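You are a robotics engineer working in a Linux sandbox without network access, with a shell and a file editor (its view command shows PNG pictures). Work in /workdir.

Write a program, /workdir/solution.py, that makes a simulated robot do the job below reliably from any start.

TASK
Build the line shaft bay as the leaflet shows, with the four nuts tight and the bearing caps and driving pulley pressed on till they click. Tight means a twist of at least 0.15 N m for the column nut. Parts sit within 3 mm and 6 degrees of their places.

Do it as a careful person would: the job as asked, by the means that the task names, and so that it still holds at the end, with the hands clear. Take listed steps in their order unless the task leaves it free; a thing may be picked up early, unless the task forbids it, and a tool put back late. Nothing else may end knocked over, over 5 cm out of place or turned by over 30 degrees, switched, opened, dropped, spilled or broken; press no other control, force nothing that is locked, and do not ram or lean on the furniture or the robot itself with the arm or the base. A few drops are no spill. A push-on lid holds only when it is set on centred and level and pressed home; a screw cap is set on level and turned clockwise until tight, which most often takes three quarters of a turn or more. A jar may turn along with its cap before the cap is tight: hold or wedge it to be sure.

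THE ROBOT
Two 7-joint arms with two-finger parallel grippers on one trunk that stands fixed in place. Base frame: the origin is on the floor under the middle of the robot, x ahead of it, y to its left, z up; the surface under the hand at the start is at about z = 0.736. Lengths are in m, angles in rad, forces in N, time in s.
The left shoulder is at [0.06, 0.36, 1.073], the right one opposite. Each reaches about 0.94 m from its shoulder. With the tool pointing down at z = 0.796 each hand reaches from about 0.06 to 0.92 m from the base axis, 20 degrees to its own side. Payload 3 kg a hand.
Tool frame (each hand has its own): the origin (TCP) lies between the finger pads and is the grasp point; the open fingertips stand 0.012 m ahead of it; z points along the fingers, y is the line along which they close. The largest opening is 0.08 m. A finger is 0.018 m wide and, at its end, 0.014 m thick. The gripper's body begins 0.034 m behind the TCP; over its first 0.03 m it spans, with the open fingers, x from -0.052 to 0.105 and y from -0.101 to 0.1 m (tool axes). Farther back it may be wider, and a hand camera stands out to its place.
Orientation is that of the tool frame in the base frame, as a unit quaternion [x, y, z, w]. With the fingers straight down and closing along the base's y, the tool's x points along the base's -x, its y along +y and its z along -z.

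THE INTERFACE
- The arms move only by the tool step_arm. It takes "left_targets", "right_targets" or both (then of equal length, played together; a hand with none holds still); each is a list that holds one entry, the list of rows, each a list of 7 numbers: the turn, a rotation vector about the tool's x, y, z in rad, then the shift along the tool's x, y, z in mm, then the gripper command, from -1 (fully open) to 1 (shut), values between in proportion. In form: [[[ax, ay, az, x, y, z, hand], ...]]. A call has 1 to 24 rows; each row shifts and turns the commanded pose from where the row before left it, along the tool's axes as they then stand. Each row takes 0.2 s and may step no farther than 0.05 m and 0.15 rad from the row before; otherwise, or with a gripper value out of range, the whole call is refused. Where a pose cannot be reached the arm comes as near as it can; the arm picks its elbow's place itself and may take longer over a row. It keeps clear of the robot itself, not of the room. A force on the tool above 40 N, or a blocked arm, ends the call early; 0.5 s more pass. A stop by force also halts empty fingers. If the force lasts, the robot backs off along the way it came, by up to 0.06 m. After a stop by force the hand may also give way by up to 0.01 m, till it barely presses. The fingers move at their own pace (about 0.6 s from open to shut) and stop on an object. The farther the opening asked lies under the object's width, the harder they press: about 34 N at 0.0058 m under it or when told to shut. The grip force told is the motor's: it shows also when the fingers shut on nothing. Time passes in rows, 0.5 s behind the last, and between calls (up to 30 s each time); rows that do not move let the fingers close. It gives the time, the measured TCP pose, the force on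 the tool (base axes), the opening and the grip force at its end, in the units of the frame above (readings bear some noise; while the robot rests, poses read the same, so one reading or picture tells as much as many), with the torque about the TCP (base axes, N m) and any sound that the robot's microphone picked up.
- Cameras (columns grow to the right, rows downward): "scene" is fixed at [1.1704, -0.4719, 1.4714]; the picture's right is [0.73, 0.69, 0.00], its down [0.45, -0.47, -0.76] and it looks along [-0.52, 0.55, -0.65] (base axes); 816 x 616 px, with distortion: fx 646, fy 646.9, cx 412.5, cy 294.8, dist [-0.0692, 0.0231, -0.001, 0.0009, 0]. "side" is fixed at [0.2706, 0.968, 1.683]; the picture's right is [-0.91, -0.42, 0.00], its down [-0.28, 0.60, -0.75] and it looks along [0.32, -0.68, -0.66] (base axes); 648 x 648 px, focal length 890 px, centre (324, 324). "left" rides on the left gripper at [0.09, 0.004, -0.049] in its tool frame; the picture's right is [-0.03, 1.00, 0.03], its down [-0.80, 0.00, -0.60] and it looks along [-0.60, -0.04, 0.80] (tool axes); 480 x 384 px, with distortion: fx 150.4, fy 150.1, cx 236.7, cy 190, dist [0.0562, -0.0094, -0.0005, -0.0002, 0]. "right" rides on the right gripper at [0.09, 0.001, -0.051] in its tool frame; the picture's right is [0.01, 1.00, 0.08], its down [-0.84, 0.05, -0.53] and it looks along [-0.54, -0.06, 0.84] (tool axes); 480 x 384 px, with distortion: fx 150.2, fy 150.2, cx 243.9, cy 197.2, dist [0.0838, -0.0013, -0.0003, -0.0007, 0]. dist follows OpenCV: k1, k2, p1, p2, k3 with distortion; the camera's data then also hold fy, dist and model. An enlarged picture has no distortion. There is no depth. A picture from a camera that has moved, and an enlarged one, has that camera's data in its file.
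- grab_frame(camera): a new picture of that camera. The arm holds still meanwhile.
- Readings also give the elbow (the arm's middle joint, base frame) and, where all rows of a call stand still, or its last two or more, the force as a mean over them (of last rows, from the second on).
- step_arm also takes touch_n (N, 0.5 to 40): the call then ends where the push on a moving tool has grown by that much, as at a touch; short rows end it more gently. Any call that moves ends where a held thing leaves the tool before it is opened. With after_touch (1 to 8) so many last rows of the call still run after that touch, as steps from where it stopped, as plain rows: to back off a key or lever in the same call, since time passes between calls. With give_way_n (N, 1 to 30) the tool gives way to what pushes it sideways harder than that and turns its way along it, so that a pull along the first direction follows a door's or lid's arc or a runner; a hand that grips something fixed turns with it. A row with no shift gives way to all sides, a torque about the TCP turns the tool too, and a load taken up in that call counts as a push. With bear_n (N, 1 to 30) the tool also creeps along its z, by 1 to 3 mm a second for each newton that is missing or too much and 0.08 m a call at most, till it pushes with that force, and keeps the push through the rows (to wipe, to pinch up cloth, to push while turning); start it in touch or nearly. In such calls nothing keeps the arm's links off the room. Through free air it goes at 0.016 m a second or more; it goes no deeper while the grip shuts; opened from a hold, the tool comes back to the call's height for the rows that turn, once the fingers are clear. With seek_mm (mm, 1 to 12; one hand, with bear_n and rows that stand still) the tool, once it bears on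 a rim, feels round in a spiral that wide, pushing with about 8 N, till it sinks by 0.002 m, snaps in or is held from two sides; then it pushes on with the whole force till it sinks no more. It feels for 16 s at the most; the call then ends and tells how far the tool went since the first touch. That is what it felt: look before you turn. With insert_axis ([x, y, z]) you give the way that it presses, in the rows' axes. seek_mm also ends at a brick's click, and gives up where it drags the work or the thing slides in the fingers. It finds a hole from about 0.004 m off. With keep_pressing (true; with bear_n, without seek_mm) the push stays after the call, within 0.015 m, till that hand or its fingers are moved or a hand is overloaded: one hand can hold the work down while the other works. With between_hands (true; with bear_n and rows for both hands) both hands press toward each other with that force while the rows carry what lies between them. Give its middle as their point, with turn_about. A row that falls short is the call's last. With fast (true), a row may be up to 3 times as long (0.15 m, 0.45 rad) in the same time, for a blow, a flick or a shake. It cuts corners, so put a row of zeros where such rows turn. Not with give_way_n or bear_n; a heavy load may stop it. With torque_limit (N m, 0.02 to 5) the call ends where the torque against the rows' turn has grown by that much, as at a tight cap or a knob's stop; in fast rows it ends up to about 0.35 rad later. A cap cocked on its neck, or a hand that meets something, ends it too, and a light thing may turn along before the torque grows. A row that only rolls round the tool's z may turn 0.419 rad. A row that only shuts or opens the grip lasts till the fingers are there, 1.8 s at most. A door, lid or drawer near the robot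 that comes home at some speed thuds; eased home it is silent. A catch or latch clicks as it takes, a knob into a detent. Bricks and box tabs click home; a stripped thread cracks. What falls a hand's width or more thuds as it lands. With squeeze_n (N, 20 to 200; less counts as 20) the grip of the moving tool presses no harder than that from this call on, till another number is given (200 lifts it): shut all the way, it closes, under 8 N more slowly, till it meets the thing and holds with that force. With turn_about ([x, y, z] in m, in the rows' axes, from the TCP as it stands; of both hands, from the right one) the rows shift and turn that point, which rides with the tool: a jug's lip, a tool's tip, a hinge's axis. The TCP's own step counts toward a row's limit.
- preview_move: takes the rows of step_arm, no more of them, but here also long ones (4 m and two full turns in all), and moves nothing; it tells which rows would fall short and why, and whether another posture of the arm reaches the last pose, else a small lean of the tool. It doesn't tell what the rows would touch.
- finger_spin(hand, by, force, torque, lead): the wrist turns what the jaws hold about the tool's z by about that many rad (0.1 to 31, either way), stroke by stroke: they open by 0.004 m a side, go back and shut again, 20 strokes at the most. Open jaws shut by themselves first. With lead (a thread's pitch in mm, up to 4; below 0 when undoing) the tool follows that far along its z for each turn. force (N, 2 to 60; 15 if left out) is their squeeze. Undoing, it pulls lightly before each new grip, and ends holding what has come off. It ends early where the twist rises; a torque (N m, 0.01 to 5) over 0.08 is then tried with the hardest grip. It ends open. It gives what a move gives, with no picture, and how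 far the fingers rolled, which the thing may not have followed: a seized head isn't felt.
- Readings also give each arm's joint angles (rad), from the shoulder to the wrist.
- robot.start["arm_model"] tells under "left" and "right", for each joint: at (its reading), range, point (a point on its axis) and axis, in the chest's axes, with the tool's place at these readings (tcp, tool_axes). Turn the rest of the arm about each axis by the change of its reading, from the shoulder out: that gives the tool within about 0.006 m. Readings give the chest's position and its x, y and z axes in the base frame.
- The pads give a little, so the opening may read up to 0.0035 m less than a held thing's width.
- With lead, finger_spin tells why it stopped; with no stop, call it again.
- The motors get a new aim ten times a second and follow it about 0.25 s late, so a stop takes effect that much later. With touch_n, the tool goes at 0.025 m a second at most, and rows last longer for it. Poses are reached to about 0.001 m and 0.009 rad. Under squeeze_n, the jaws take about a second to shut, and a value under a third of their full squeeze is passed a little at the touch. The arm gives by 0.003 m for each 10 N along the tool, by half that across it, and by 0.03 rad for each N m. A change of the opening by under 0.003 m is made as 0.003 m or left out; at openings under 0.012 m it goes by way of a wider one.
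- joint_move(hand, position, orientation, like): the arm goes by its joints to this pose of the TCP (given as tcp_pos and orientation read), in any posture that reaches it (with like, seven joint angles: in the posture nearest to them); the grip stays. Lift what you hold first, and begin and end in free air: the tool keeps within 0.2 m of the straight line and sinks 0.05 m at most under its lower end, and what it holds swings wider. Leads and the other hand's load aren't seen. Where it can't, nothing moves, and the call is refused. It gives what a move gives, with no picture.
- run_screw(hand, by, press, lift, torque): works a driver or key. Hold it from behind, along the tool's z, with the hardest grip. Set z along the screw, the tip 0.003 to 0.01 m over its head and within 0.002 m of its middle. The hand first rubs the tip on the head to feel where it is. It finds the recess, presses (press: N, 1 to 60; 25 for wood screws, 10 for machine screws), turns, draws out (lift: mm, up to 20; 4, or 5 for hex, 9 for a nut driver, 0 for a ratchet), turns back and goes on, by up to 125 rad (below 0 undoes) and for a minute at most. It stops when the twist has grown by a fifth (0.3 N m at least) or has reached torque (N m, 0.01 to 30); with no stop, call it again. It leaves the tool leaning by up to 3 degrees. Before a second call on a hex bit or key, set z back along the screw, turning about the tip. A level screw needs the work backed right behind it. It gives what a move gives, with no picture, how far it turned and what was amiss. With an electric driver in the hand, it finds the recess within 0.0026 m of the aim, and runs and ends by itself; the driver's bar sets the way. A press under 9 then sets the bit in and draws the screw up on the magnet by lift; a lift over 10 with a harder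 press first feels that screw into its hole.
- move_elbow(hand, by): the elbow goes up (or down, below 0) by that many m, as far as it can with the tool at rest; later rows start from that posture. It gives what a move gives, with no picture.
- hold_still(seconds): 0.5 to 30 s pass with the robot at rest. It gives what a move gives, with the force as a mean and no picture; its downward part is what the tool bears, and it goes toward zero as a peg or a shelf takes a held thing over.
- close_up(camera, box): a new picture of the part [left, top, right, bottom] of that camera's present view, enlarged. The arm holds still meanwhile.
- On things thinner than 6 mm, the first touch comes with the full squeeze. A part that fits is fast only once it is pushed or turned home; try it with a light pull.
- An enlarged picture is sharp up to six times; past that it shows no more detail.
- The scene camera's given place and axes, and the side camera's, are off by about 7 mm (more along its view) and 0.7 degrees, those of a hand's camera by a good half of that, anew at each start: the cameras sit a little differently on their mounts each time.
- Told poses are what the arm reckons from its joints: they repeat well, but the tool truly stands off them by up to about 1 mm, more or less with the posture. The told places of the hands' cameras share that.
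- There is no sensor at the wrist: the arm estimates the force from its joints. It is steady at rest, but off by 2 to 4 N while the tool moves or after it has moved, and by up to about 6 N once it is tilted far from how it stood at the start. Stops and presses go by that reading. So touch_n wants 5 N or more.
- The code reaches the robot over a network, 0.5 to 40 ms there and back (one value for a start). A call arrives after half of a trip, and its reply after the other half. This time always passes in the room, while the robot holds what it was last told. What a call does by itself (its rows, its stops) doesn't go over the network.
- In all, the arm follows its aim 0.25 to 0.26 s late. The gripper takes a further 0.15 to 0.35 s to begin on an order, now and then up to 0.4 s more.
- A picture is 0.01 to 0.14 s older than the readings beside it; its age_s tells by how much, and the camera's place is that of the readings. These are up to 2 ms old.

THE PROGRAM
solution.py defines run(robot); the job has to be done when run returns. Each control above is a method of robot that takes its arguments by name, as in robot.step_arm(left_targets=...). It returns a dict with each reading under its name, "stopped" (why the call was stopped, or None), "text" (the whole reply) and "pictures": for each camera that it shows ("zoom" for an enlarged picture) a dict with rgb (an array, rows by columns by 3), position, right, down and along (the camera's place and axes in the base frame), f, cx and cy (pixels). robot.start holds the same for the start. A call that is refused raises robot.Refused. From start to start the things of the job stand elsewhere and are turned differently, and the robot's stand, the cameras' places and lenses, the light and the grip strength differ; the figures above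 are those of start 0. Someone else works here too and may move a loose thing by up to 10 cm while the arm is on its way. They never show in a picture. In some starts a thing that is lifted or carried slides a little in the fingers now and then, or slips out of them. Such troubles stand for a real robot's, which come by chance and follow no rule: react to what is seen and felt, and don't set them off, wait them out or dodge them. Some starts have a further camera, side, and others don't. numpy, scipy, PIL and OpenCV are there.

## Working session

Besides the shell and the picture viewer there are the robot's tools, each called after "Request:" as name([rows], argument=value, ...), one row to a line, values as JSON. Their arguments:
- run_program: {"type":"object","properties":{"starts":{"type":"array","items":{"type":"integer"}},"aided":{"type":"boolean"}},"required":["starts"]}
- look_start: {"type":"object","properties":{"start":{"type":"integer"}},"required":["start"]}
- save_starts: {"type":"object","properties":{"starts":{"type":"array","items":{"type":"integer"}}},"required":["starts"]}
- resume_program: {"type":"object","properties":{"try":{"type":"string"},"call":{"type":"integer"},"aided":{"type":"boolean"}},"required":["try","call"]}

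Start 0 reads:
t: 0.0
left_tcp_pos: [0.5387, 0.291, 1.0847]
left_orientation: [0.001, 1.0, 0.0, 0.001]
left_contact_force: [0.0, 0.0, 0.0]
left_moment: [0.0, 0.0, 0.0]
left_finger_gap: 0.0802
left_gripper_force: 0.0
left_joint angles: [0.075, -0.202, 0.065, 2.262, 0.014, 1.08, 0.131]
left_elbow: [0.0771, 0.3531, 1.399]
right_tcp_pos: [0.6032, -0.1441, 1.0486]
right_orientation: [0.001, 1.0, 0.0, 0.0]
right_contact_force: [0.0, 0.0, 0.0]
right_moment: [0.0, 0.0, 0.0]
right_finger_gap: 0.0802
right_gripper_force: 0.0
right_joint angles: [0.283, 0.131, 0.098, 1.963, -0.014, 1.049, 0.389]
right_elbow: [0.1751, -0.3181, 1.3761]
chest position: [0.0002, -0.0, 1.073]
chest axes: [[1.0, -0.0001, 0.0], [0.0001, 1.0, 0.0], [0.0, 0.0, 1.0]]
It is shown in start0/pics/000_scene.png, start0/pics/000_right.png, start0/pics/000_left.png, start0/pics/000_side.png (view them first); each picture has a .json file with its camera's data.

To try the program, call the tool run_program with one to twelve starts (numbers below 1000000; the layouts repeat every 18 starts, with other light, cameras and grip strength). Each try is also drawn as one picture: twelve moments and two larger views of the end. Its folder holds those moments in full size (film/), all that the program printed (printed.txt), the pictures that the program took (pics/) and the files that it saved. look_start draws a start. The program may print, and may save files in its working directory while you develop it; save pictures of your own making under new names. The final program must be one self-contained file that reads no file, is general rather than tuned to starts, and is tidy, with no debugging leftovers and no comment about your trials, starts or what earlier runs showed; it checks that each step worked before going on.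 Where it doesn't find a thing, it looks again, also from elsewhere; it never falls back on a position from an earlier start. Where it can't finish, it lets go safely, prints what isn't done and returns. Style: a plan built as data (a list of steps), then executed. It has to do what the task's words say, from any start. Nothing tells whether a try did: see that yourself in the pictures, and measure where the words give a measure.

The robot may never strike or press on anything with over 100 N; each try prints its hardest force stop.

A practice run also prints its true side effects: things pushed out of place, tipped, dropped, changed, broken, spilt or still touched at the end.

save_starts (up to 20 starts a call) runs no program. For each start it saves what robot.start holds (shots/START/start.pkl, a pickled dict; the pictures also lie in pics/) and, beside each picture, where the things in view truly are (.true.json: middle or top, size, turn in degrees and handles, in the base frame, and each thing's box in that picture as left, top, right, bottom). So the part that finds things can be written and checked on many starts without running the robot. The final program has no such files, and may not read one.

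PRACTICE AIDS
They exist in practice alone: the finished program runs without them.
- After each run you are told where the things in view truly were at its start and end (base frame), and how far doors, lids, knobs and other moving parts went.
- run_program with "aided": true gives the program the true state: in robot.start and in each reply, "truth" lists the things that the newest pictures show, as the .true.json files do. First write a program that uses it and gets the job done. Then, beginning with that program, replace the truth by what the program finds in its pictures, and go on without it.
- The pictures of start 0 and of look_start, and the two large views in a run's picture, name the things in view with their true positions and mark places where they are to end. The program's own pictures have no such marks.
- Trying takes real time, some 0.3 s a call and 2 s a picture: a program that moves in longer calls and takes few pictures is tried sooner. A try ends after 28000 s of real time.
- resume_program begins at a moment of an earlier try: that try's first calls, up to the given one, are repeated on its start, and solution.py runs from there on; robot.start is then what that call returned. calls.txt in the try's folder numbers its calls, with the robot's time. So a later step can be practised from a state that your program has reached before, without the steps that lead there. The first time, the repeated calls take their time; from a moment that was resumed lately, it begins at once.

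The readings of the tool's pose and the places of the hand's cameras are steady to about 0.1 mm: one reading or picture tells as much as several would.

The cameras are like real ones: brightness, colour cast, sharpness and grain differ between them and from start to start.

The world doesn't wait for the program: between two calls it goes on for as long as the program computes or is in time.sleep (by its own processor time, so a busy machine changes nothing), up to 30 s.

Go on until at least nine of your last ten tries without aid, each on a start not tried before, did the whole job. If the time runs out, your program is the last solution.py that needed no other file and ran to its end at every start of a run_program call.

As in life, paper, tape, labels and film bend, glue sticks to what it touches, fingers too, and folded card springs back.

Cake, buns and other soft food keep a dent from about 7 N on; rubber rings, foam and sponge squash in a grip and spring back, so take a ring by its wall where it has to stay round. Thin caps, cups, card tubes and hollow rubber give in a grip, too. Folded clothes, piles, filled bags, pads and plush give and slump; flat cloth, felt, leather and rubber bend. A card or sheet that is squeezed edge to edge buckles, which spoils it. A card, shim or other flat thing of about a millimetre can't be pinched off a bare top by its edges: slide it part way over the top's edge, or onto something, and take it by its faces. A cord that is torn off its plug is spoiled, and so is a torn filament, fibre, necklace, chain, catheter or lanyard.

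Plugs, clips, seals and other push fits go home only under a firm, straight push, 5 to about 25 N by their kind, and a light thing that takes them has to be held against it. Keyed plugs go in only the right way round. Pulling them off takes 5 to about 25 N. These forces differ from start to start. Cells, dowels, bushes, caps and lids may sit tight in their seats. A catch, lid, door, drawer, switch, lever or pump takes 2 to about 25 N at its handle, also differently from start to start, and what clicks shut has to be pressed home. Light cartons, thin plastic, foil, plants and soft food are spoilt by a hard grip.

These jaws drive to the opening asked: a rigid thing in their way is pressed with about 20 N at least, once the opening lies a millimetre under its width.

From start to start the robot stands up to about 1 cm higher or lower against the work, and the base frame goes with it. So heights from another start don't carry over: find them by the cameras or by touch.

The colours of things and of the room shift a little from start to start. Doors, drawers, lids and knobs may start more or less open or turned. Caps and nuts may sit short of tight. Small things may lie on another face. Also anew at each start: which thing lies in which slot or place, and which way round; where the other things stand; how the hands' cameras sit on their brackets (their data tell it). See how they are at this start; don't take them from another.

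```bash
cd /workdir; ls -laR . | head -60; cat start0/pics/*.json; nproc; free -g; python3 -V
```

```text
.:
total 16
drwxr-xr-x  4 agent agent 4096 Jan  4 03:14 .
drwxr-xr-x 22 root  root  4096 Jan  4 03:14 ..
drwxr-xr-x  2 agent agent 4096 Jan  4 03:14 pics
drwxr-xr-x  3 agent agent 4096 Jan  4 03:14 start0

./pics:
total 8
drwxr-xr-x 2 agent agent 4096 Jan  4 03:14 .
drwxr-xr-x 4 agent agent 4096 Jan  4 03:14 ..

./start0:
total 12
drwxr-xr-x 3 agent agent 4096 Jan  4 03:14 .
drwxr-xr-x 4 agent agent 4096 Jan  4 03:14 ..
drwxr-xr-x 2 agent agent 4096 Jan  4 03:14 pics

./start0/pics:
total 1992
drwxr-xr-x 2 agent agent   4096 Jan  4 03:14 .
drwxr-xr-x 3 agent agent   4096 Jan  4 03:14 ..
-rw-r--r-- 1 agent agent    279 Jan  1  1970 000_left.json
-rw-r--r-- 1 agent agent 271396 Jan  1  1970 000_left.png
-rw-r--r-- 1 agent agent    277 Jan  1  1970 000_right.json
-rw-r--r-- 1 agent agent 282787 Jan  1  1970 000_right.png
-rw-r--r-- 1 agent agent    275 Jan  1  1970 000_scene.json
-rw-r--r-- 1 agent agent 773042 Jan  1  1970 000_scene.png
-rw-r--r-- 1 agent agent    194 Jan  1  1970 000_side.json
-rw-r--r-- 1 agent agent 679212 Jan  1  1970 000_side.png
{"position": [0.4496, 0.2956, 1.1341], "right": [0.0273, 0.9992, -0.0303], "down": [0.8003, -0.0037, 0.5996], "along": [0.599, -0.0406, -0.7998], "f": 150.4, "cx": 236.7, "cy": 190.0, "fy": 150.1, "dist": [0.0562, -0.0094, -0.0005, -0.0002, 0], "model": "radial", "age_s": 0.037}{"position": [0.5131, -0.1433, 1.0995], "right": [-0.009, 0.997, -0.0767], "down": [0.8452, 0.0485, 0.5322], "along": [0.5344, -0.06, -0.8431], "f": 150.2, "cx": 243.9, "cy": 197.2, "fy": 150.2, "dist": [0.0838, -0.0013, -0.0003, -0.0007, 0], "model": "radial", "age_s": 0.041}{"position": [1.1704, -0.4719, 1.4714], "right": [0.7276, 0.686, 0.0], "down":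 [0.4476, -0.4748, -0.7578], "along": [-0.5198, 0.5514, -0.6525], "f": 646.0, "cx": 412.5, "cy": 294.8, "fy": 646.9, "dist": [-0.0692, 0.0231, -0.001, 0.0009, 0], "model": "radial", "age_s": 0.082}{"position": [0.2706, 0.968, 1.683], "right": [-0.908, -0.419, 0.0], "down": [-0.2762, 0.5986, -0.7519], "along": [0.315, -0.6827, -0.6593], "f": 890.2, "cx": 324.0, "cy": 324.0, "age_s": 0.077}2
               total        used        free      shared  buff/cache   available
Mem:               3           0           3           0           0           3
Swap:              0           0           0
Python 3.13.15
```

View /workdir/start0/pics/000_scene.png

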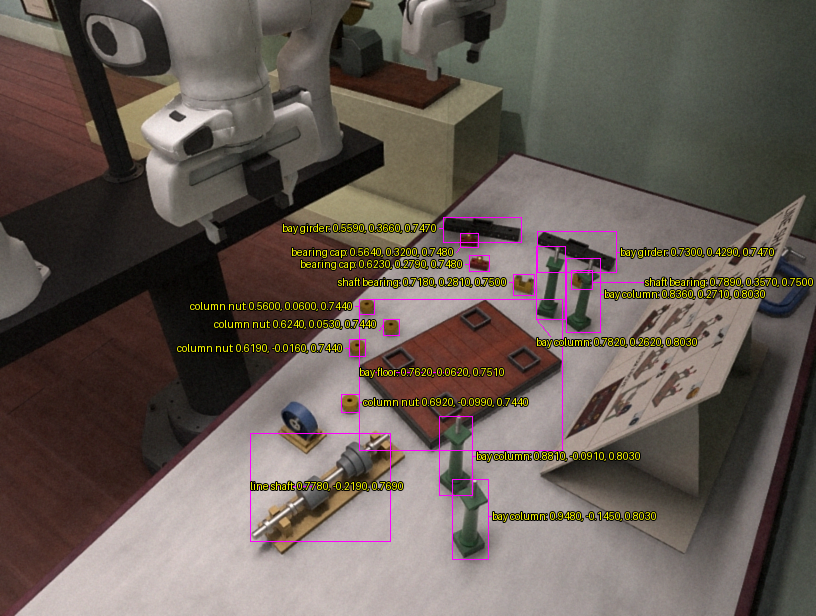

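View /workdir/start0/pics/000_right.png

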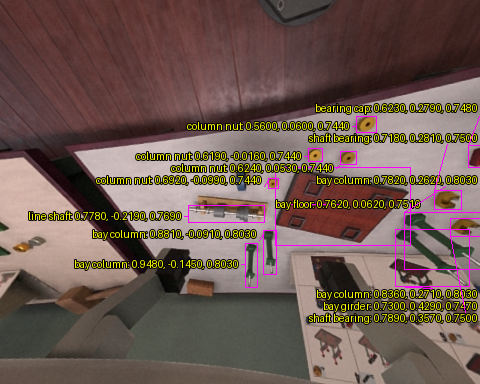

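View /workdir/start0/pics/000_left.png

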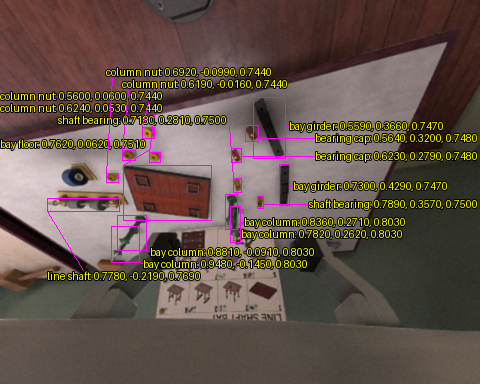

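View /workdir/start0/pics/000_side.png

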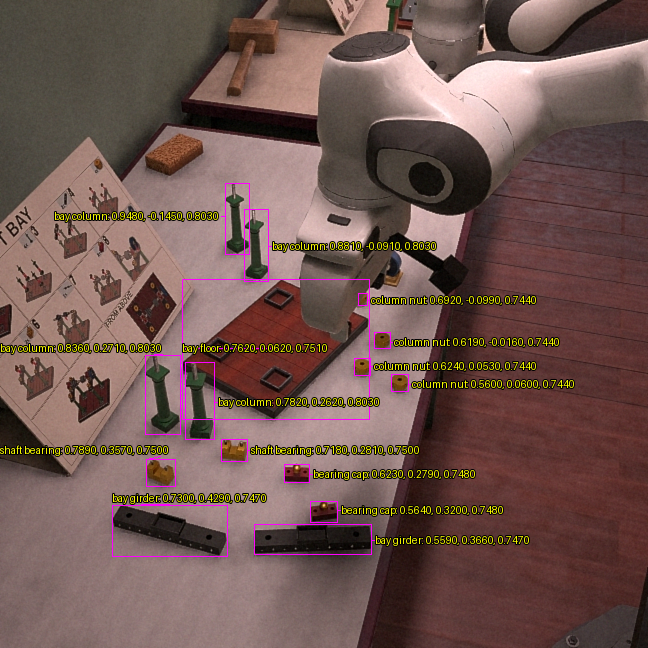

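Request:
save_starts(starts=[0,1,2,3,4,5,6,7,8,9,10,11,12,13,14,15,16,17])

```text
shots/0: start.pkl, pics/000_scene.true.json, pics/000_right.true.json, pics/000_left.true.json, pics/000_side.true.json
shots/1: start.pkl, pics/000_scene.true.json, pics/000_right.true.json, pics/000_left.true.json, pics/000_side.true.json
shots/2: start.pkl, pics/000_scene.true.json, pics/000_right.true.json, pics/000_left.true.json, pics/000_side.true.json
shots/3: start.pkl, pics/000_scene.true.json, pics/000_right.true.json, pics/000_left.true.json, pics/000_side.true.json
shots/4: start.pkl, pics/000_scene.true.json, pics/000_right.true.json, pics/000_left.true.json, pics/000_side.true.json
shots/5: start.pkl, pics/000_scene.true.json, pics/000_right.true.json, pics/000_left.true.json, pics/000_side.true.json
shots/6: start.pkl, pics/000_scene.true.json, pics/000_right.true.json, pics/000_left.true.json, pics/000_side.true.json
shots/7: start.pkl, pics/000_scene.true.json, pics/000_right.true.json, pics/000_left.true.json, pics/000_side.true.json
shots/8: start.pkl, pics/000_scene.true.json, pics/000_right.true.json, pics/000_left.true.json, pics/000_side.true.json
shots/9: start.pkl, pics/000_scene.true.json, pics/000_right.true.json, pics/000_left.true.json, pics/000_side.true.json
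shots/10: start.pkl, pics/000_scene.true.json, pics/000_right.true.json, pics/000_left.true.json, pics/000_side.true.json
shots/11: start.pkl, pics/000_scene.true.json, pics/000_right.true.json, pics/000_left.true.json, pics/000_side.true.json
shots/12: start.pkl, pics/000_scene.true.json, pics/000_right.true.json, pics/000_left.true.json, pics/000_side.true.json
shots/13: start.pkl, pics/000_scene.true.json, pics/000_right.true.json, pics/000_left.true.json, pics/000_side.true.json
shots/14: start.pkl, pics/000_scene.true.json, pics/000_right.true.json, pics/000_left.true.json, pics/000_side.true.json
shots/15: start.pkl, pics/000_scene.true.json, pics/000_right.true.json, pics/000_left.true.json, pics/000_side.true.json
shots/16: start.pkl, pics/000_scene.true.json, pics/000_right.true.json, pics/000_left.true.json, pics/000_side.true.json
shots/17: start.pkl, pics/000_scene.true.json, pics/000_right.true.json, pics/000_left.true.json, pics/000_side.true.json
```

```bash
cd /workdir; ls -R shots | head -40; cat shots/0/pics/*scene*.true.json
```

```text
shots:
0
1
10
11
12
13
14
15
16
17
2
3
4
5
6
7
8
9

shots/0:
pics
start.pkl

shots/0/pics:
000_left.json
000_left.png
000_left.true.json
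000_right.json
000_right.png
000_right.true.json
000_scene.json
000_scene.png
000_scene.true.json
000_side.json
000_side.png
000_side.true.json

shots/1:
pics
{"time_s": 0.0, "things": [{"name": "bay floor", "centre": [0.762, 0.062, 0.751], "size": [0.25, 0.176, 0.03], "yaw": -100.0, "tilt": 0, "foot_top_z": [0.736, 0.766], "box": [359, 299, 562, 450]}, {"name": "bay column", "centre": [0.836, 0.271, 0.803], "size": [0.028, 0.028, 0.134], "yaw": -100.0, "tilt": 0, "foot_top_z": [0.736, 0.87], "box": [566, 258, 600, 332]}, {"name": "bay column", "centre": [0.782, 0.262, 0.803], "size": [0.028, 0.028, 0.134], "yaw": -70.0, "tilt": 0, "foot_top_z": [0.736, 0.87], "box": [536, 246, 565, 319]}, {"name": "bay column", "centre": [0.881, -0.091, 0.803], "size": [0.028, 0.028, 0.134], "yaw": -92.0, "tilt": 0, "foot_top_z": [0.736, 0.87], "box": [439, 416, 472, 495]}, {"name": "bay column", "centre": [0.948, -0.145, 0.803], "size": [0.028, 0.028, 0.134], "yaw": -110.0, "tilt": 0, "foot_top_z": [0.736, 0.87], "box": [452, 479, 488, 559]}, {"name": "bay girder", "centre": [0.559, 0.366, 0.747], "size": [0.024, 0.146, 0.023], "yaw": -62.0, "tilt": 0, "foot_top_z": [0.736, 0.759], "box": [443, 217, 521, 242]}, {"name": "shaft bearing", "centre": [0.718, 0.281, 0.75], "size": [0.016, 0.032, 0.03], "yaw": -74.0, "tilt": 0, "foot_top_z": [0.736, 0.765], "box": [513, 274, 534, 295]}, {"name": "bay girder", "centre": [0.73, 0.429, 0.747], "size": [0.024, 0.146, 0.023], "yaw": -83.0, "tilt": 0, "foot_top_z": [0.736, 0.759], "box": [537, 231, 616, 272]}, {"name": "shaft bearing", "centre": [0.789, 0.357, 0.75], "size": [0.016, 0.032, 0.03], "yaw": -91.0, "tilt": 0, "foot_top_z": [0.736, 0.765], "box": [571, 270, 592, 289]}, {"name": "line shaft", "centre": [0.778, -0.219, 0.769], "size": [0.042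, 0.042, 0.21], "yaw": 177.0, "tilt": 90, "foot_top_z": [0.744, 0.793], "box": [250, 433, 390, 541]}, {"name": "column nut", "centre": [0.624, 0.053, 0.744], "size": [0.024, 0.024, 0.016], "yaw": -99.0, "tilt": 0, "foot_top_z": [0.736, 0.752], "box": [383, 319, 399, 335]}, {"name": "column nut", "centre": [0.56, 0.06, 0.744], "size": [0.024, 0.024, 0.016], "yaw": -108.0, "tilt": 0, "foot_top_z": [0.736, 0.752], "box": [359, 299, 374, 314]}, {"name": "column nut", "centre": [0.619, -0.016, 0.744], "size": [0.024, 0.024, 0.016], "yaw": -107.0, "tilt": 0, "foot_top_z": [0.736, 0.752], "box": [349, 339, 365, 356]}, {"name": "column nut", "centre": [0.692, -0.099, 0.744], "size": [0.024, 0.024, 0.016], "yaw": -88.0, "tilt": 0, "foot_top_z": [0.736, 0.752], "box": [341, 394, 359, 412]}, {"name": "bearing cap", "centre": [0.623, 0.279, 0.748], "size": [0.016, 0.033, 0.024], "yaw": -67.0, "tilt": 0, "foot_top_z": [0.736, 0.76], "box": [469, 255, 489, 271]}, {"name": "bearing cap", "centre": [0.564, 0.32, 0.748], "size": [0.016, 0.033, 0.024], "yaw": -56.0, "tilt": 0, "foot_top_z": [0.736, 0.76], "box": [460, 233, 478, 247]}]}
```

```bash
cd /workdir; cat > montage.py <<'E'
import sys,cv2,numpy as np
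def mont(files,out,cols,scale=1):
    ims=[cv2.imread(f) for f in files]
    ims=[cv2.resize(i,None,fx=scale,fy=scale,interpolation=cv2.INTER_AREA if scale<1 else cv2.INTER_CUBIC) for i in ims]
    h=max(i.shape[0] for i in ims);w=max(i.shape[1] for i in ims)
    rows=(len(ims)+cols-1)//cols
    M=np.zeros((rows*h,cols*w,3),np.uint8)
    for k,i in enumerate(ims):
        M[k//cols*h:k//cols*h+i.shape[0],k%cols*w:k%cols*w+i.shape[1]]=i
    cv2.imwrite(out,M)
if __name__=='__main__':
    mont(sys.argv[4:],sys.argv[1],int(sys.argv[2]),float(sys.argv[3]))
E
mkdir -p v; python3 montage.py v/a.png 3 0.8 shots/{0,1,2,3,4,5}/pics/000_scene.png;python3 montage.py v/b.png 3 0.8 shots/{6,7,8,9,10,11}/pics/000_scene.png;python3 montage.py v/c.png 3 0.8 shots/{12,13,14,15,16,17}/pics/000_scene.png
python3 -c "
import pickle
s=pickle.load(open('shots/0/start.pkl','rb'))
for k,v in s.items():
    if k=='pictures':
        for c,p in v.items(): print(c,{a:(b if a!='rgb' else b.shape) for a,b in p.items()})
    else: print(k,repr(v)[:3000])
"
```

```text
stopped None
text 't: 0.0\nleft_tcp_pos: [0.5387, 0.291, 1.0847]\nleft_orientation: [0.001, 1.0, 0.0, 0.001]\nleft_contact_force: [0.0, 0.0, 0.0]\nleft_moment: [0.0, 0.0, 0.0]\nleft_finger_gap: 0.0802\nleft_gripper_force: 0.0\nleft_joint angles: [0.075, -0.202, 0.065, 2.262, 0.014, 1.08, 0.131]\nleft_elbow: [0.0771, 0.3531, 1.399]\nright_tcp_pos: [0.6032, -0.1441, 1.0486]\nright_orientation: [0.001, 1.0, 0.0, 0.0]\nright_contact_force: [0.0, 0.0, 0.0]\nright_moment: [0.0, 0.0, 0.0]\nright_finger_gap: 0.0802\nright_gripper_force: 0.0\nright_joint angles: [0.283, 0.131, 0.098, 1.963, -0.014, 1.049, 0.389]\nright_elbow: [0.1751, -0.3181, 1.3761]\nchest position: [0.0002, -0.0, 1.073]\nchest axes: [[1.0, -0.0001, 0.0], [0.0001, 1.0, 0.0],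 [0.0, 0.0, 1.0]]'
t 0.0
left_tcp_pos [0.5387, 0.291, 1.0847]
left_orientation [0.001, 1.0, 0.0, 0.001]
left_contact_force [0.0, 0.0, 0.0]
left_moment [0.0, 0.0, 0.0]
left_finger_gap 0.0802
left_gripper_force 0.0
left_joint angles [0.075, -0.202, 0.065, 2.262, 0.014, 1.08, 0.131]
left_elbow [0.0771, 0.3531, 1.399]
right_tcp_pos [0.6032, -0.1441, 1.0486]
right_orientation [0.001, 1.0, 0.0, 0.0]
right_contact_force [0.0, 0.0, 0.0]
right_moment [0.0, 0.0, 0.0]
right_finger_gap 0.0802
right_gripper_force 0.0
right_joint angles [0.283, 0.131, 0.098, 1.963, -0.014, 1.049, 0.389]
right_elbow [0.1751, -0.3181, 1.3761]
chest position [0.0002, -0.0, 1.073]
chest axes [[1.0, -0.0001, 0.0], [0.0001, 1.0, 0.0], [0.0, 0.0, 1.0]]
scene {'position': array([ 1.1704, -0.4719,  1.4714]), 'right': array([0.7276, 0.686 , 0.    ]), 'down': array([ 0.4476, -0.4748, -0.7578]), 'along': array([-0.5198,  0.5514, -0.6525]), 'f': 646.0, 'cx': 412.5, 'cy': 294.8, 'fy': 646.9, 'dist': array([-0.0692,  0.0231, -0.001 ,  0.0009,  0.    ]), 'model': 'radial', 'age_s': 0.082, 'rgb': (616, 816, 3)}
right {'position': array([ 0.5131, -0.1433,  1.0995]), 'right': array([-0.009 ,  0.997 , -0.0767]), 'down': array([0.8452, 0.0485, 0.5322]), 'along': array([ 0.5344, -0.06  , -0.8431]), 'f': 150.2, 'cx': 243.9, 'cy': 197.2, 'fy': 150.2, 'dist': array([ 0.0838, -0.0013, -0.0003, -0.0007,  0.    ]), 'model': 'radial', 'age_s': 0.041, 'rgb': (384, 480, 3)}
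left {'position': array([0.4496, 0.2956, 1.1341]), 'right': array([ 0.0273,  0.9992, -0.0303]), 'down': array([ 0.8003, -0.0037,  0.5996]), 'along': array([ 0.599 , -0.0406, -0.7998]), 'f': 150.4, 'cx': 236.7, 'cy': 190.0, 'fy': 150.1, 'dist': array([ 0.0562, -0.0094, -0.0005, -0.0002,  0.    ]), 'model': 'radial', 'age_s': 0.037, 'rgb': (384, 480, 3)}
side {'position': array([0.2706, 0.968 , 1.683 ]), 'right': array([-0.908, -0.419,  0.   ]), 'down': array([-0.2762,  0.5986, -0.7519]), 'along': array([ 0.315 , -0.6827, -0.6593]), 'f': 890.2, 'cx': 324.0, 'cy': 324.0, 'age_s': 0.077, 'rgb': (648, 648, 3)}
arm_model {'left': {'at': [0.07522, -0.20281, 0.06405, 2.26195, 0.01414, 1.08071, 0.13055], 'range': [[-2.86234, 2.86234], [-1.72788, 1.72788], [-2.86234, 2.86234], [0.10472, 3.03687], [-2.86234, 2.86234], [-0.57596, 3.12414], [-3.64774, 2.07694]], 'point': [[0.06, 0.36, 0.0], [0.06, 0.36, 0.0], [-0.0035, 0.3648, 0.3095], [0.0766, 0.3534, 0.3261], [0.4509, 0.3028, 0.2186], [0.4509, 0.3028, 0.2186], [0.5383, 0.2913, 0.1117]], 'axis': [[0.0, 0.0, -1.0], [0.0752, 0.9972, 0.0], [0.2008, -0.0151, -0.9795], [0.1376, 0.9904, 0.0129], [-0.8753, 0.1155, 0.4696], [0.131, 0.9914, 0.0004], [-0.0013, -0.0002, 1.0]], 'slides': [False, False, False, False, False, False, False], 'tcp': [0.5384, 0.2914, 0.0117], 'tool_axes': [[-1.0, 0.0009, -0.0013], [0.0009, 1.0, 0.0002], [0.0013, 0.0002, -1.0]]}, 'right': {'at': [0.28327, 0.13038, 0.09826, 1.96332, -0.01396, 1.04877, 0.38921], 'range': [[-2.86234, 2.86234], [-1.72788, 1.72788], [-2.86234, 2.86234], [0.10472, 3.03687], [-2.86234, 2.86234], [-0.57596, 3.12414], [-3.64774, 2.07694]], 'point': [[0.06, -0.36, 0.0], [0.06, -0.36, 0.0], [0.0994, -0.3485, 0.3133], [0.1753, -0.318, 0.3027], [0.5219, -0.1776, 0.1826], [0.5219, -0.1776, 0.1826],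 [0.6034, -0.1443, 0.0756]], 'axis': [[0.0, 0.0, 1.0], [-0.2794, 0.9602, 0.0], [0.1248, 0.0363, 0.9915], [-0.3716, 0.9283, 0.0128], [0.8023, 0.328, -0.4988], [-0.3781, 0.9258, 0.0006], [-0.0004, 0.0005, -1.0]], 'slides': [False, False, False, False, False, False, False], 'tcp': [0.6033, -0.1442, -0.0244], 'tool_axes': [[-1.0, 0.0015, 0.0004], [0.0015, 1.0, 0.0005], [-0.0004, 0.0005, -1.0]]}}
```

View /workdir/v/a.png

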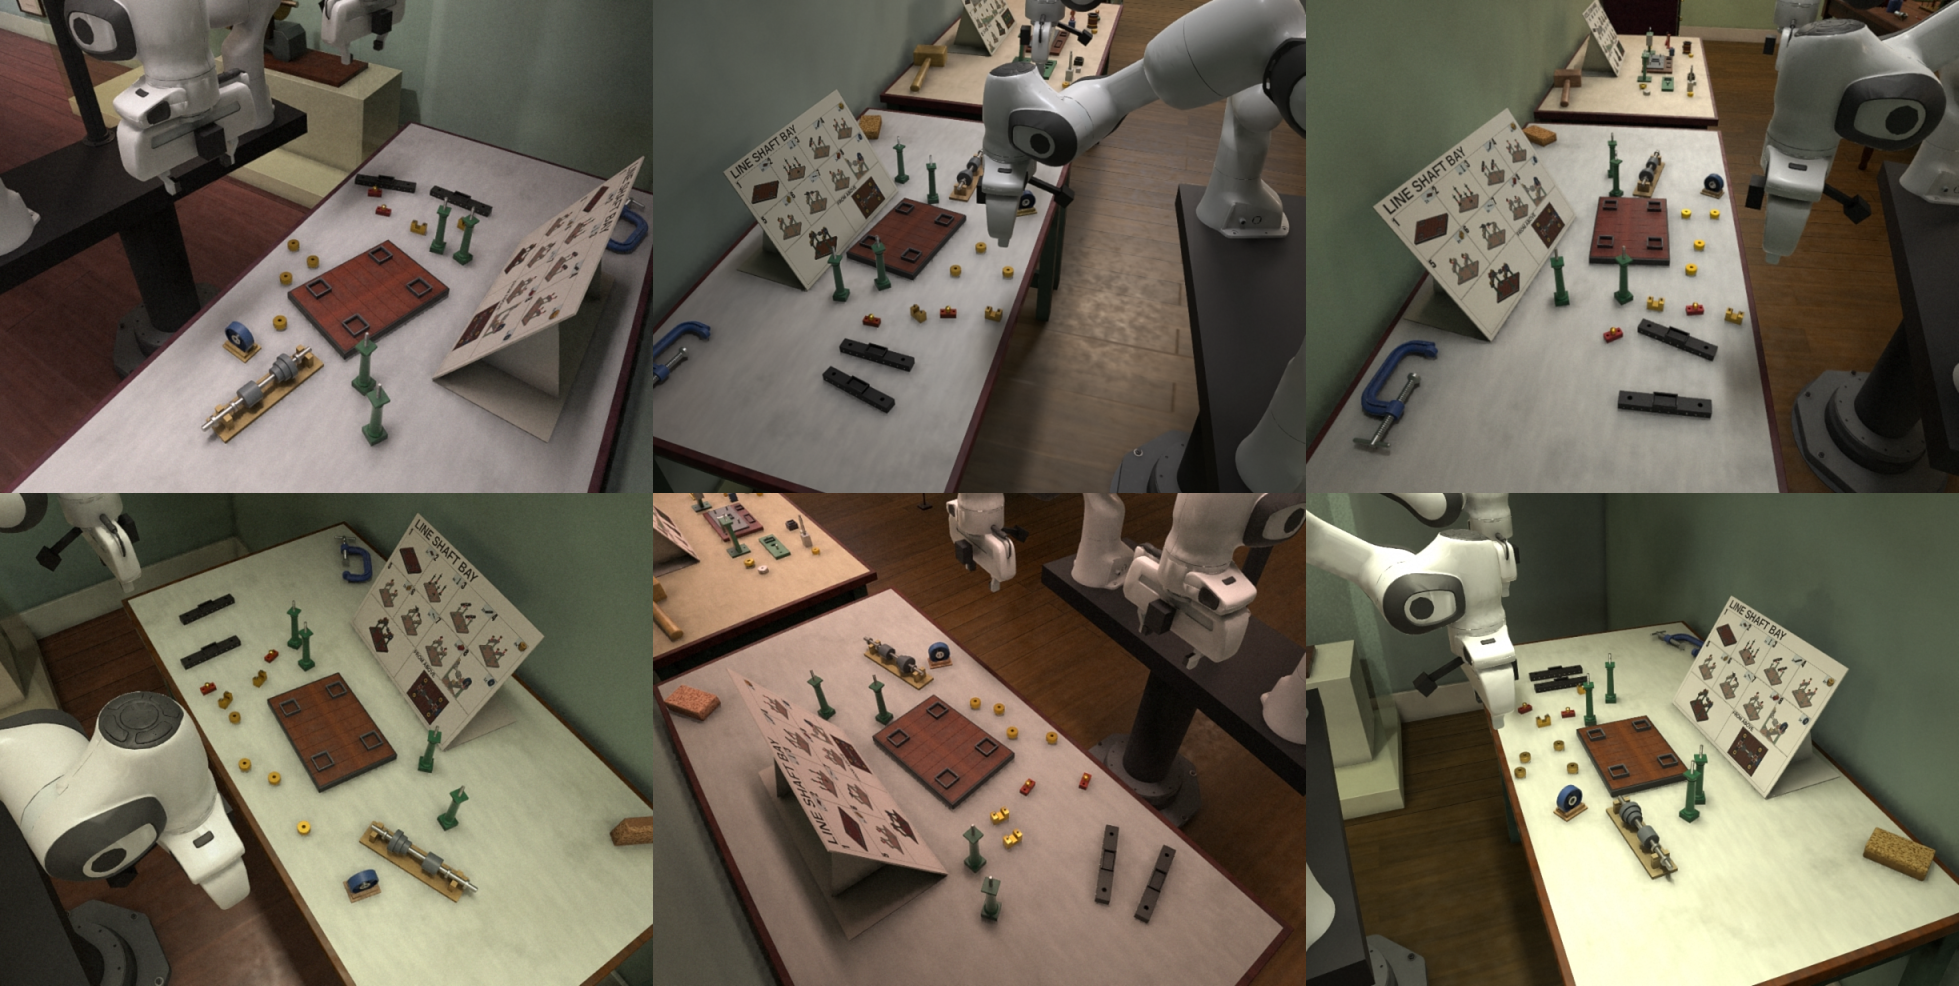

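View /workdir/v/b.png

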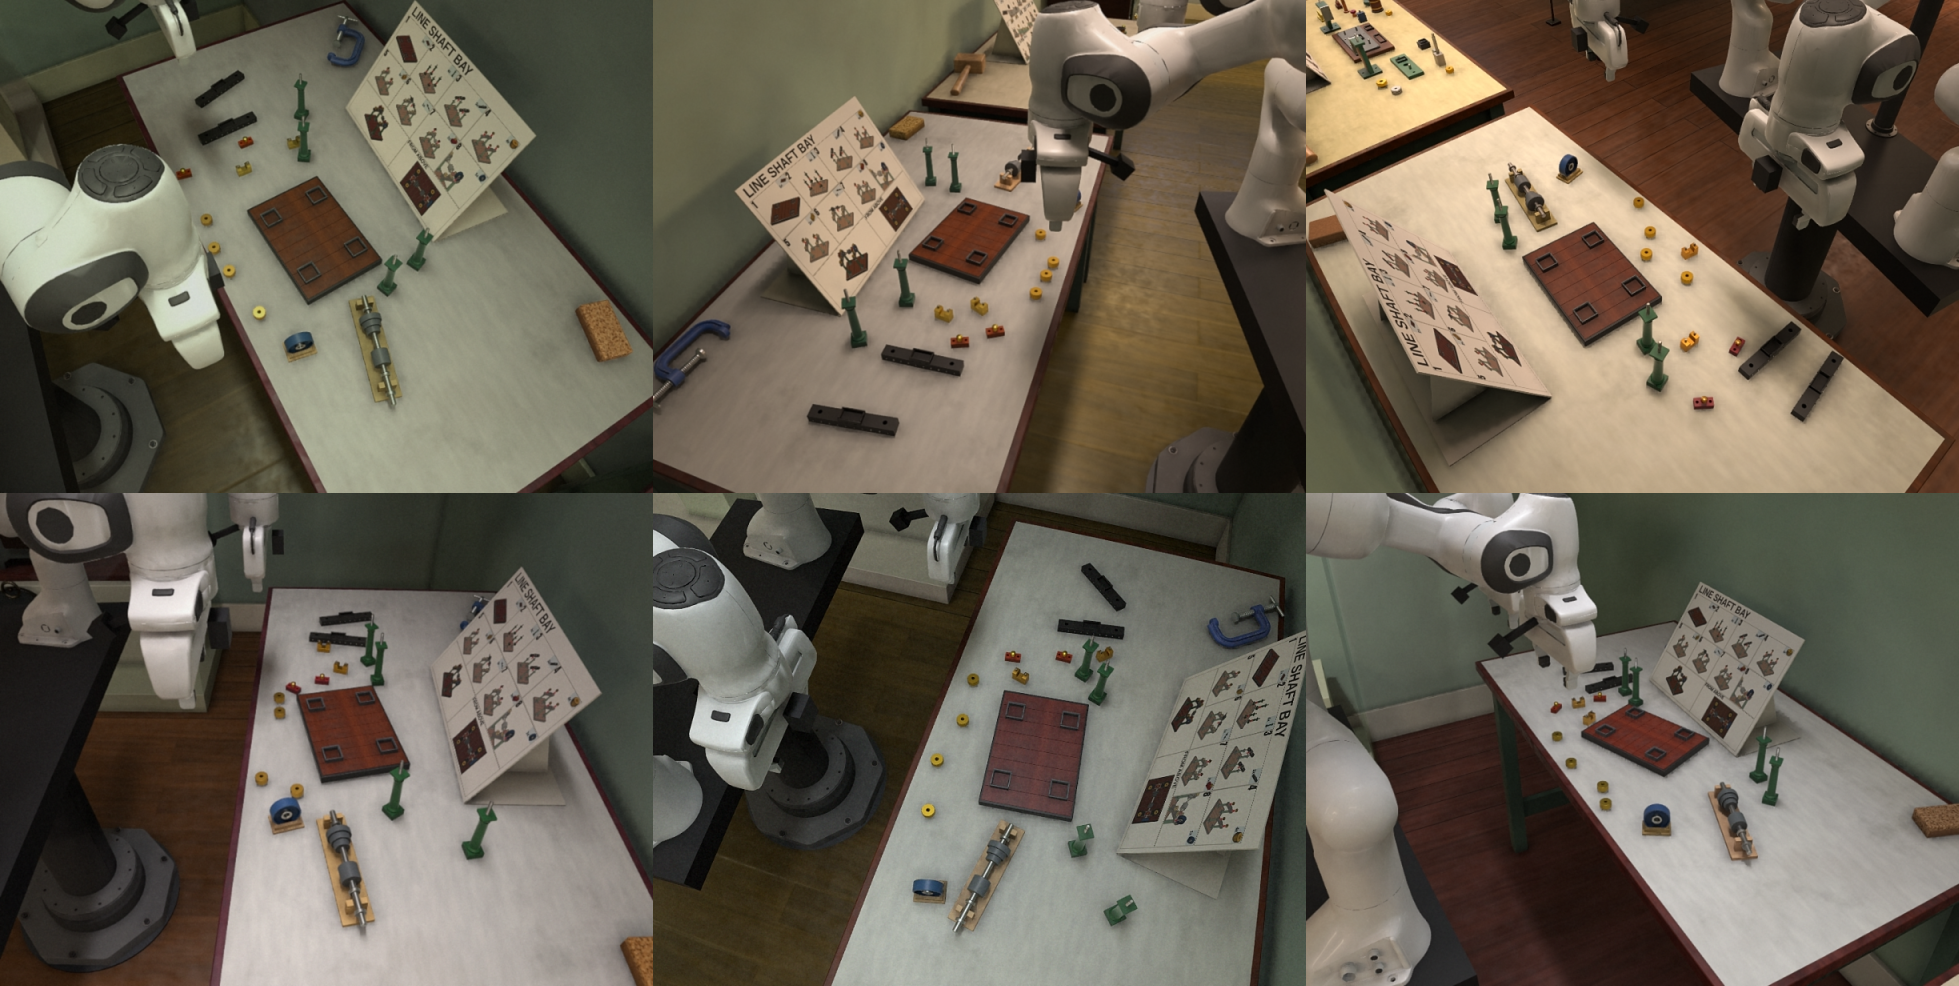

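View /workdir/v/c.png

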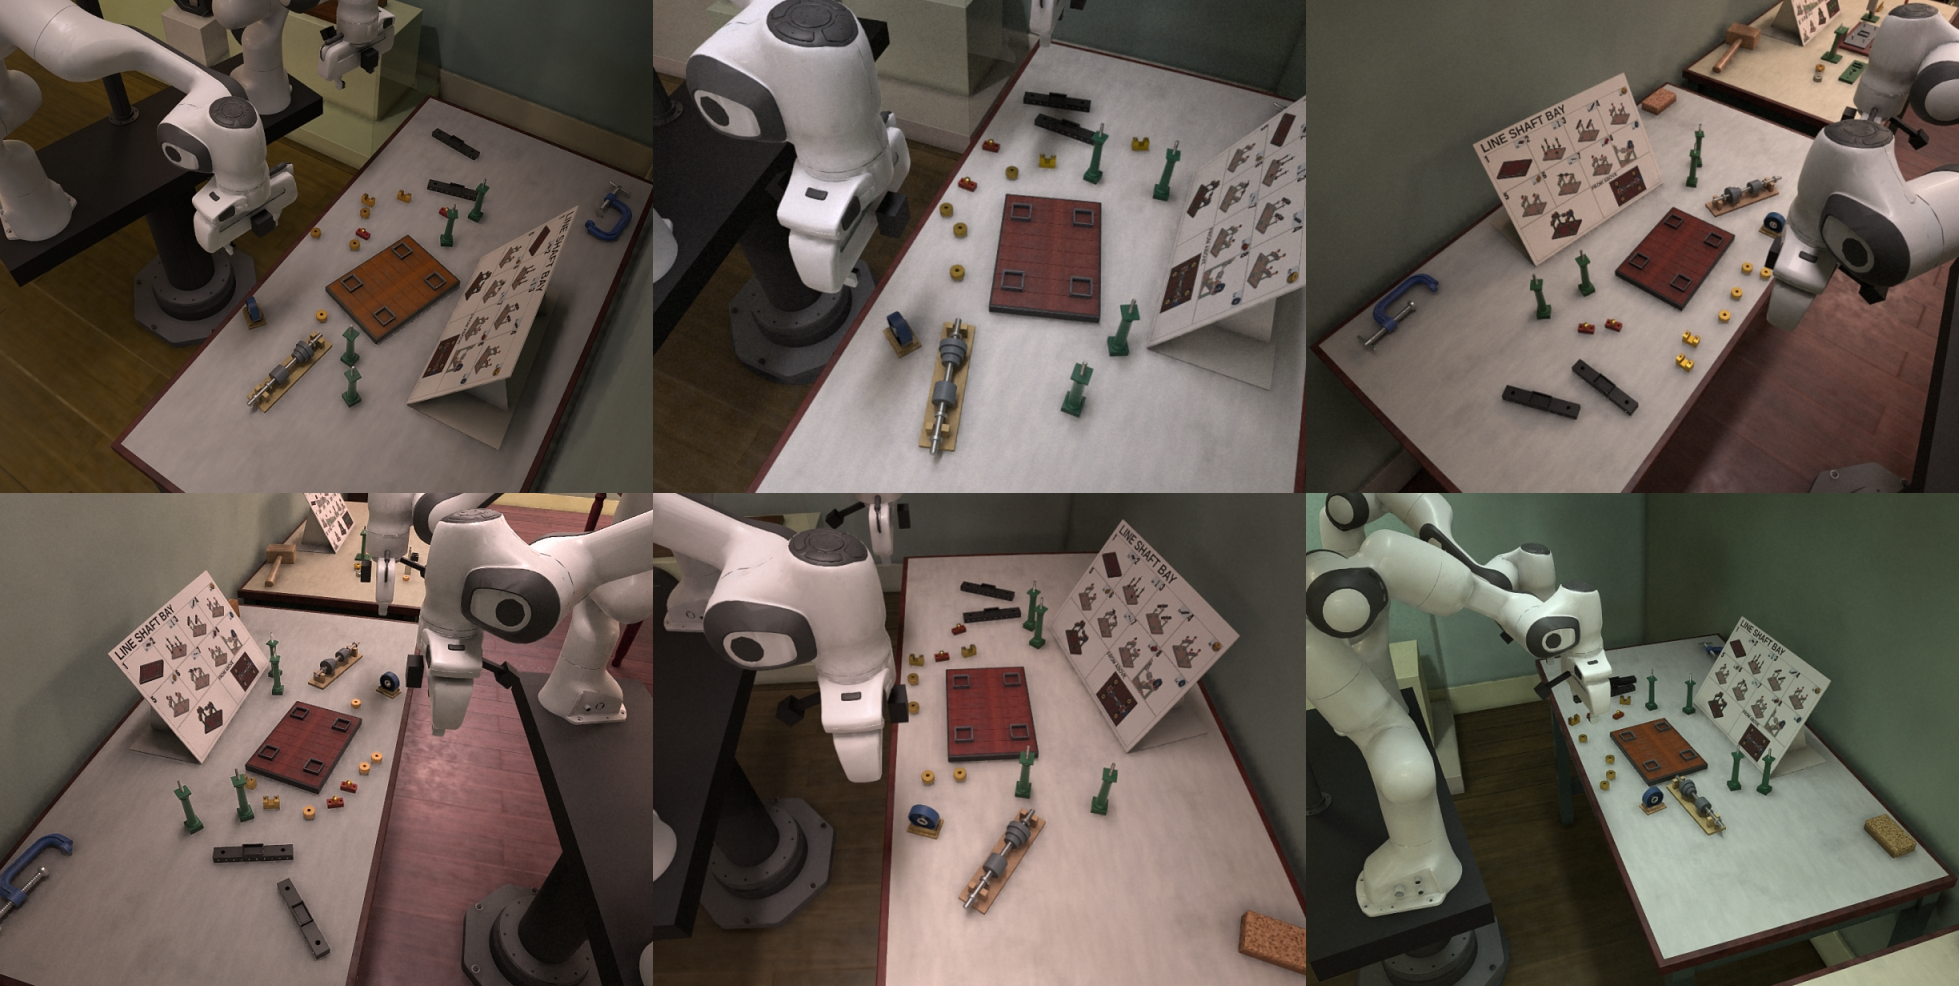

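```bash
cd /workdir; cat > solution.py <<'E'
import numpy as np
def run(robot):
    r=robot.close_up(camera="scene", box=[200,80,460,340])
    print(r['text']); print({k:(v if k!='rgb' else v.shape) for k,v in r['pictures']['zoom'].items()})
    for b in ([210,160,330,280],[280,110,400,230],[330,150,450,270],[240,220,360,340],[330,200,450,320]):
        robot.close_up(camera="scene", box=b)
    for b in ([490,200,620,310],[380,250,550,400],[230,430,430,540],[320,380,530,480],[270,300,380,410]):
        robot.close_up(camera="scene", box=b)
E
python3 - <<'E'
import json,glob
for s in range(18):
    T={}
    for f in glob.glob(f'shots/{s}/pics/*.true.json'):
        for t in json.load(open(f))['things']:
            T[(t['name'],tuple(t['centre']))]=t
    print(s)
    by={}
    for (n,c),t in sorted(T.items()): by.setdefault(n,[]).append((c[0],c[1],int(t['yaw'])) + ((t['tilt'],) if t['tilt'] else ()))
    print('  z',[t['foot_top_z'] for t in T.values() if t['name']=='bay floor'], '; '.join(f"{n[-6:]} {v}" for n,v in by.items()).replace(', ',',').replace('0.','.'))
E
```

```text
0
  z [[0.736, 0.766]] column [(.782,.262,-70),(.836,.271,-100),(.881,-.091,-92),(.948,-.145,-110)];  floor [(.762,.062,-100)]; girder [(.559,.366,-62),(.73,.429,-83)]; ng cap [(.564,.32,-56),(.623,.279,-67)]; mn nut [(.56,.06,-108),(.619,-.016,-107),(.624,.053,-99),(.692,-.099,-88)];  shaft [(.778,-.219,177,90)]; earing [(.718,.281,-74),(.789,.357,-91)]
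1
  z [[0.738, 0.768]] column [(.788,-.302,-71),(.818,.034,-53),(.892,-.383,-109),(.893,.085,-89)];  floor [(.807,-.135,-106)]; girder [(.77,.234,-99),(.778,.319,-111)]; ng cap [(.661,.099,-80),(.806,.148,-94)]; mn nut [(.561,-.047,-101),(.612,-.238,-118),(.633,-.122,-104),(.673,-.032,-66)];  shaft [(.711,-.425,172,90)]; earing [(.571,.089,80),(.719,.115,52)]
2
  z [[0.736, 0.766]] column [(.73,.358,-37),(.842,.407,-58),(.882,.002,-105),(.93,-.096,-65)];  floor [(.79,.14,-73)]; girder [(.586,.562,-77),(.602,.428,-97)]; ng cap [(.588,.345,-65),(.713,.457,138)]; mn nut [(.614,.01,-94),(.622,.235,-77),(.624,.146,-66),(.682,.033,-36)];  shaft [(.826,-.127,-175,90)]; earing [(.513,.34,85),(.663,.36,-80)]
3
  z [[0.748, 0.778]] column [(.826,-.415,-102),(.85,.065,-90),(.869,.136,-67),(.879,-.299,-139)];  floor [(.779,-.114,-100)]; girder [(.693,.229,-94),(.761,.368,-91)]; ng cap [(.631,.135,-95),(.799,.134,-74)]; mn nut [(.589,-.085,-92),(.602,-.267,-87),(.619,-.147,-97),(.635,.028,-124)];  shaft [(.728,-.445,-162,90)]; earing [(.643,.079,-63),(.737,.087,-67)]
4
  z [[0.746, 0.776]] column [(.853,-.135,-65),(.858,.271,-77),(.88,.359,-48),(.958,-.219,-68)];  floor [(.784,.012,-76)]; girder [(.617,.471,-62),(.663,.397,-47)]; ng cap [(.585,.237,-57),(.69,.188,-67)]; mn nut [(.576,.111,-61),(.625,-.019,-67),(.639,.055,-74),(.66,-.063,-41)];  shaft [(.76,-.291,-162,90)]; earing [(.773,.216,-94),(.779,.269,-87)]
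5
  z [[0.749, 0.779]] column [(.75,-.044,-109),(.775,-.447,-74),(.817,-.412,-117),(.84,.028,-116)];  floor [(.769,-.215,-97)]; girder [(.759,.156,-99),(.769,.224,-99)]; ng cap [(.629,.082,-77),(.715,.01,-103)]; mn nut [(.53,-.169,-80),(.559,-.12,-131),(.635,-.205,-150),(.641,-.112,-116)];  shaft [(.66,-.471,177,90)]; earing [(.647,-.002,-93),(.798,.1,-89)]
6
  z [[0.744, 0.774]] column [(.83,.154,-123),(.831,-.217,-70),(.881,.275,-138),(.913,-.196,-66)];  floor [(.751,-.05,-85)]; girder [(.703,.312,-85),(.735,.447,-69)]; ng cap [(.564,.227,-99),(.725,.251,-88)]; mn nut [(.558,.013,-113),(.566,-.05,-54),(.567,.086,-84),(.584,-.159,-92)];  shaft [(.746,-.325,165,90)]; earing [(.69,.176,-89),(.825,.197,-94)]
7
  z [[0.734, 0.764]] column [(.798,-.475,-92),(.842,-.059,-87),(.868,-.503,-84),(.91,.048,-74)];  floor [(.733,-.265,-114)]; girder [(.785,.088,-101),(.875,.215,-96)]; ng cap [(.662,.014,-74),(.724,.042,-81)]; mn nut [(.551,-.186,-119),(.567,-.143,-116),(.578,-.282,-75),(.588,-.089,-92)];  shaft [(.629,-.583,155,90)]; earing [(.697,-.046,-129),(.762,-.022,-113)]
8
  z [[0.742, 0.772]] column [(.741,.316,-87),(.757,.387,-57),(.883,-.124,-109),(.889,-.038,-114)];  floor [(.774,.131,-81)]; girder [(.514,.522,-67),(.547,.427,-76)]; ng cap [(.596,.393,-61),(.708,.458,66)]; mn nut [(.586,-.023,-47),(.599,.216,-97),(.606,.072,-76),(.643,.125,-68)];  shaft [(.809,-.161,-176,90)]; earing [(.559,.159,95),(.67,.347,-76)]
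9
  z [[0.733, 0.763]] column [(.798,-.269,-58),(.807,.188,-65),(.819,.11,-87),(.919,-.358,-84)];  floor [(.738,-.06,-80)]; girder [(.74,.282,-102),(.771,.384,-79)]; ng cap [(.624,.084,-127),(.691,.113,79)]; mn nut [(.562,-.188,-66),(.593,.049,-94),(.594,-.001,-86),(.627,-.22,-67)];  shaft [(.703,-.392,-171,90)]; earing [(.702,.244,-101),(.737,.154,68)]
10
  z [[0.74, 0.77]] column [(.803,.108,-116),(.839,.057,-114),(.846,-.269,-66),(.928,-.373,-53)];  floor [(.738,-.098,-89)]; girder [(.802,.229,-86),(.814,.361,-138)]; ng cap [(.648,.117,-87),(.756,.141,-96)]; mn nut [(.554,-.155,-134),(.565,-.259,-74),(.579,.041,-130),(.581,-.059,-74)];  shaft [(.695,-.36,165,90)]; earing [(.674,.07,-110),(.84,.164,-52)]
11
  z [[0.743, 0.773]] column [(.824,.066,-79),(.833,.13,-97),(.836,-.42,-57),(.869,-.349,-96)];  floor [(.745,-.092,-73)]; girder [(.817,.3,-109),(.823,.187,-93)]; ng cap [(.636,.15,-55),(.756,.133,-123)]; mn nut [(.539,-.254,-83),(.549,-.089,-73),(.564,-.201,-85),(.574,.026,-64)];  shaft [(.715,-.445,154,90)]; earing [(.677,.052,-66),(.693,.136,-105)]
12
  z [[0.749, 0.779]] column [(.788,.447,-79),(.793,.332,-47),(.869,-.055,-80),(.935,-.113,-101)];  floor [(.802,.139,-94)]; girder [(.58,.614,-86),(.7,.475,-62)]; ng cap [(.644,.198,-78),(.733,.399,98)]; mn nut [(.567,.114,-110),(.6,.247,-97),(.657,.158,-63),(.754,-.031,-35)];  shaft [(.811,-.175,-173,90)]; earing [(.575,.282,101),(.627,.359,-71)]
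13
  z [[0.739, 0.769]] column [(.784,.083,-104),(.851,-.385,-95),(.895,-.272,-71),(.917,.078,-88)];  floor [(.75,-.132,-79)]; girder [(.664,.286,-84),(.709,.2,-101)]; ng cap [(.562,-.014,-99),(.571,.103,-91)]; mn nut [(.547,-.09,-132),(.588,-.127,-116),(.614,-.217,-128),(.634,.04,-121)];  shaft [(.672,-.419,-170,90)]; earing [(.691,.09,-80),(.859,.199,-73)]
14
  z [[0.741, 0.771]] column [(.842,-.382,-73),(.867,-.465,-59),(.888,.051,-119),(.932,.147,-147)];  floor [(.759,-.131,-94)]; girder [(.731,.226,-99),(.815,.31,-75)]; ng cap [(.787,.102,-81),(.832,.137,112)]; mn nut [(.56,-.181,-88),(.596,-.03,-113),(.597,-.098,-96),(.603,-.175,-61)];  shaft [(.692,-.404,146,90)]; earing [(.62,.108,-100),(.632,.055,89)]
15
  z [[0.743, 0.773]] column [(.812,.088,-62),(.819,-.327,-88),(.84,-.404,-113),(.907,.127,-136)];  floor [(.717,-.124,-109)]; girder [(.67,.295,-145),(.776,.18,-82)]; ng cap [(.612,-.001,-103),(.637,.044,-76)]; mn nut [(.557,-.091,-82),(.582,-.057,-73),(.612,-.282,-118),(.686,.075,-117)];  shaft [(.669,-.456,151,90)]; earing [(.764,.058,-81),(.824,.008,-109)]
16
  z [[0.749, 0.779]] column [(.759,-.298,-106),(.857,.185,-134),(.861,.118,-135),(.892,-.348,-110)];  floor [(.719,-.096,-93)]; girder [(.767,.234,-86),(.768,.341,-116)]; ng cap [(.632,.088,-82),(.679,.185,113)]; mn nut [(.562,-.069,-131),(.564,.019,-59),(.586,-.253,-110),(.646,-.253,-109)];  shaft [(.699,-.441,141,90)]; earing [(.573,.078,75),(.695,.097,-72)]
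17
  z [[0.737, 0.767]] column [(.808,.046,-91),(.826,-.387,-102),(.887,-.434,-69),(.899,-.025,-82)];  floor [(.717,-.168,-90)]; girder [(.736,.17,-88),(.763,.224,-95)]; ng cap [(.625,.074,-123),(.696,.043,-72)]; mn nut [(.527,-.246,-74),(.555,-.027,-67),(.559,-.213,-122),(.584,-.15,-63)];  shaft [(.697,-.425,-178,90)]; earing [(.565,.068,-71),(.747,.105,-126)]
```

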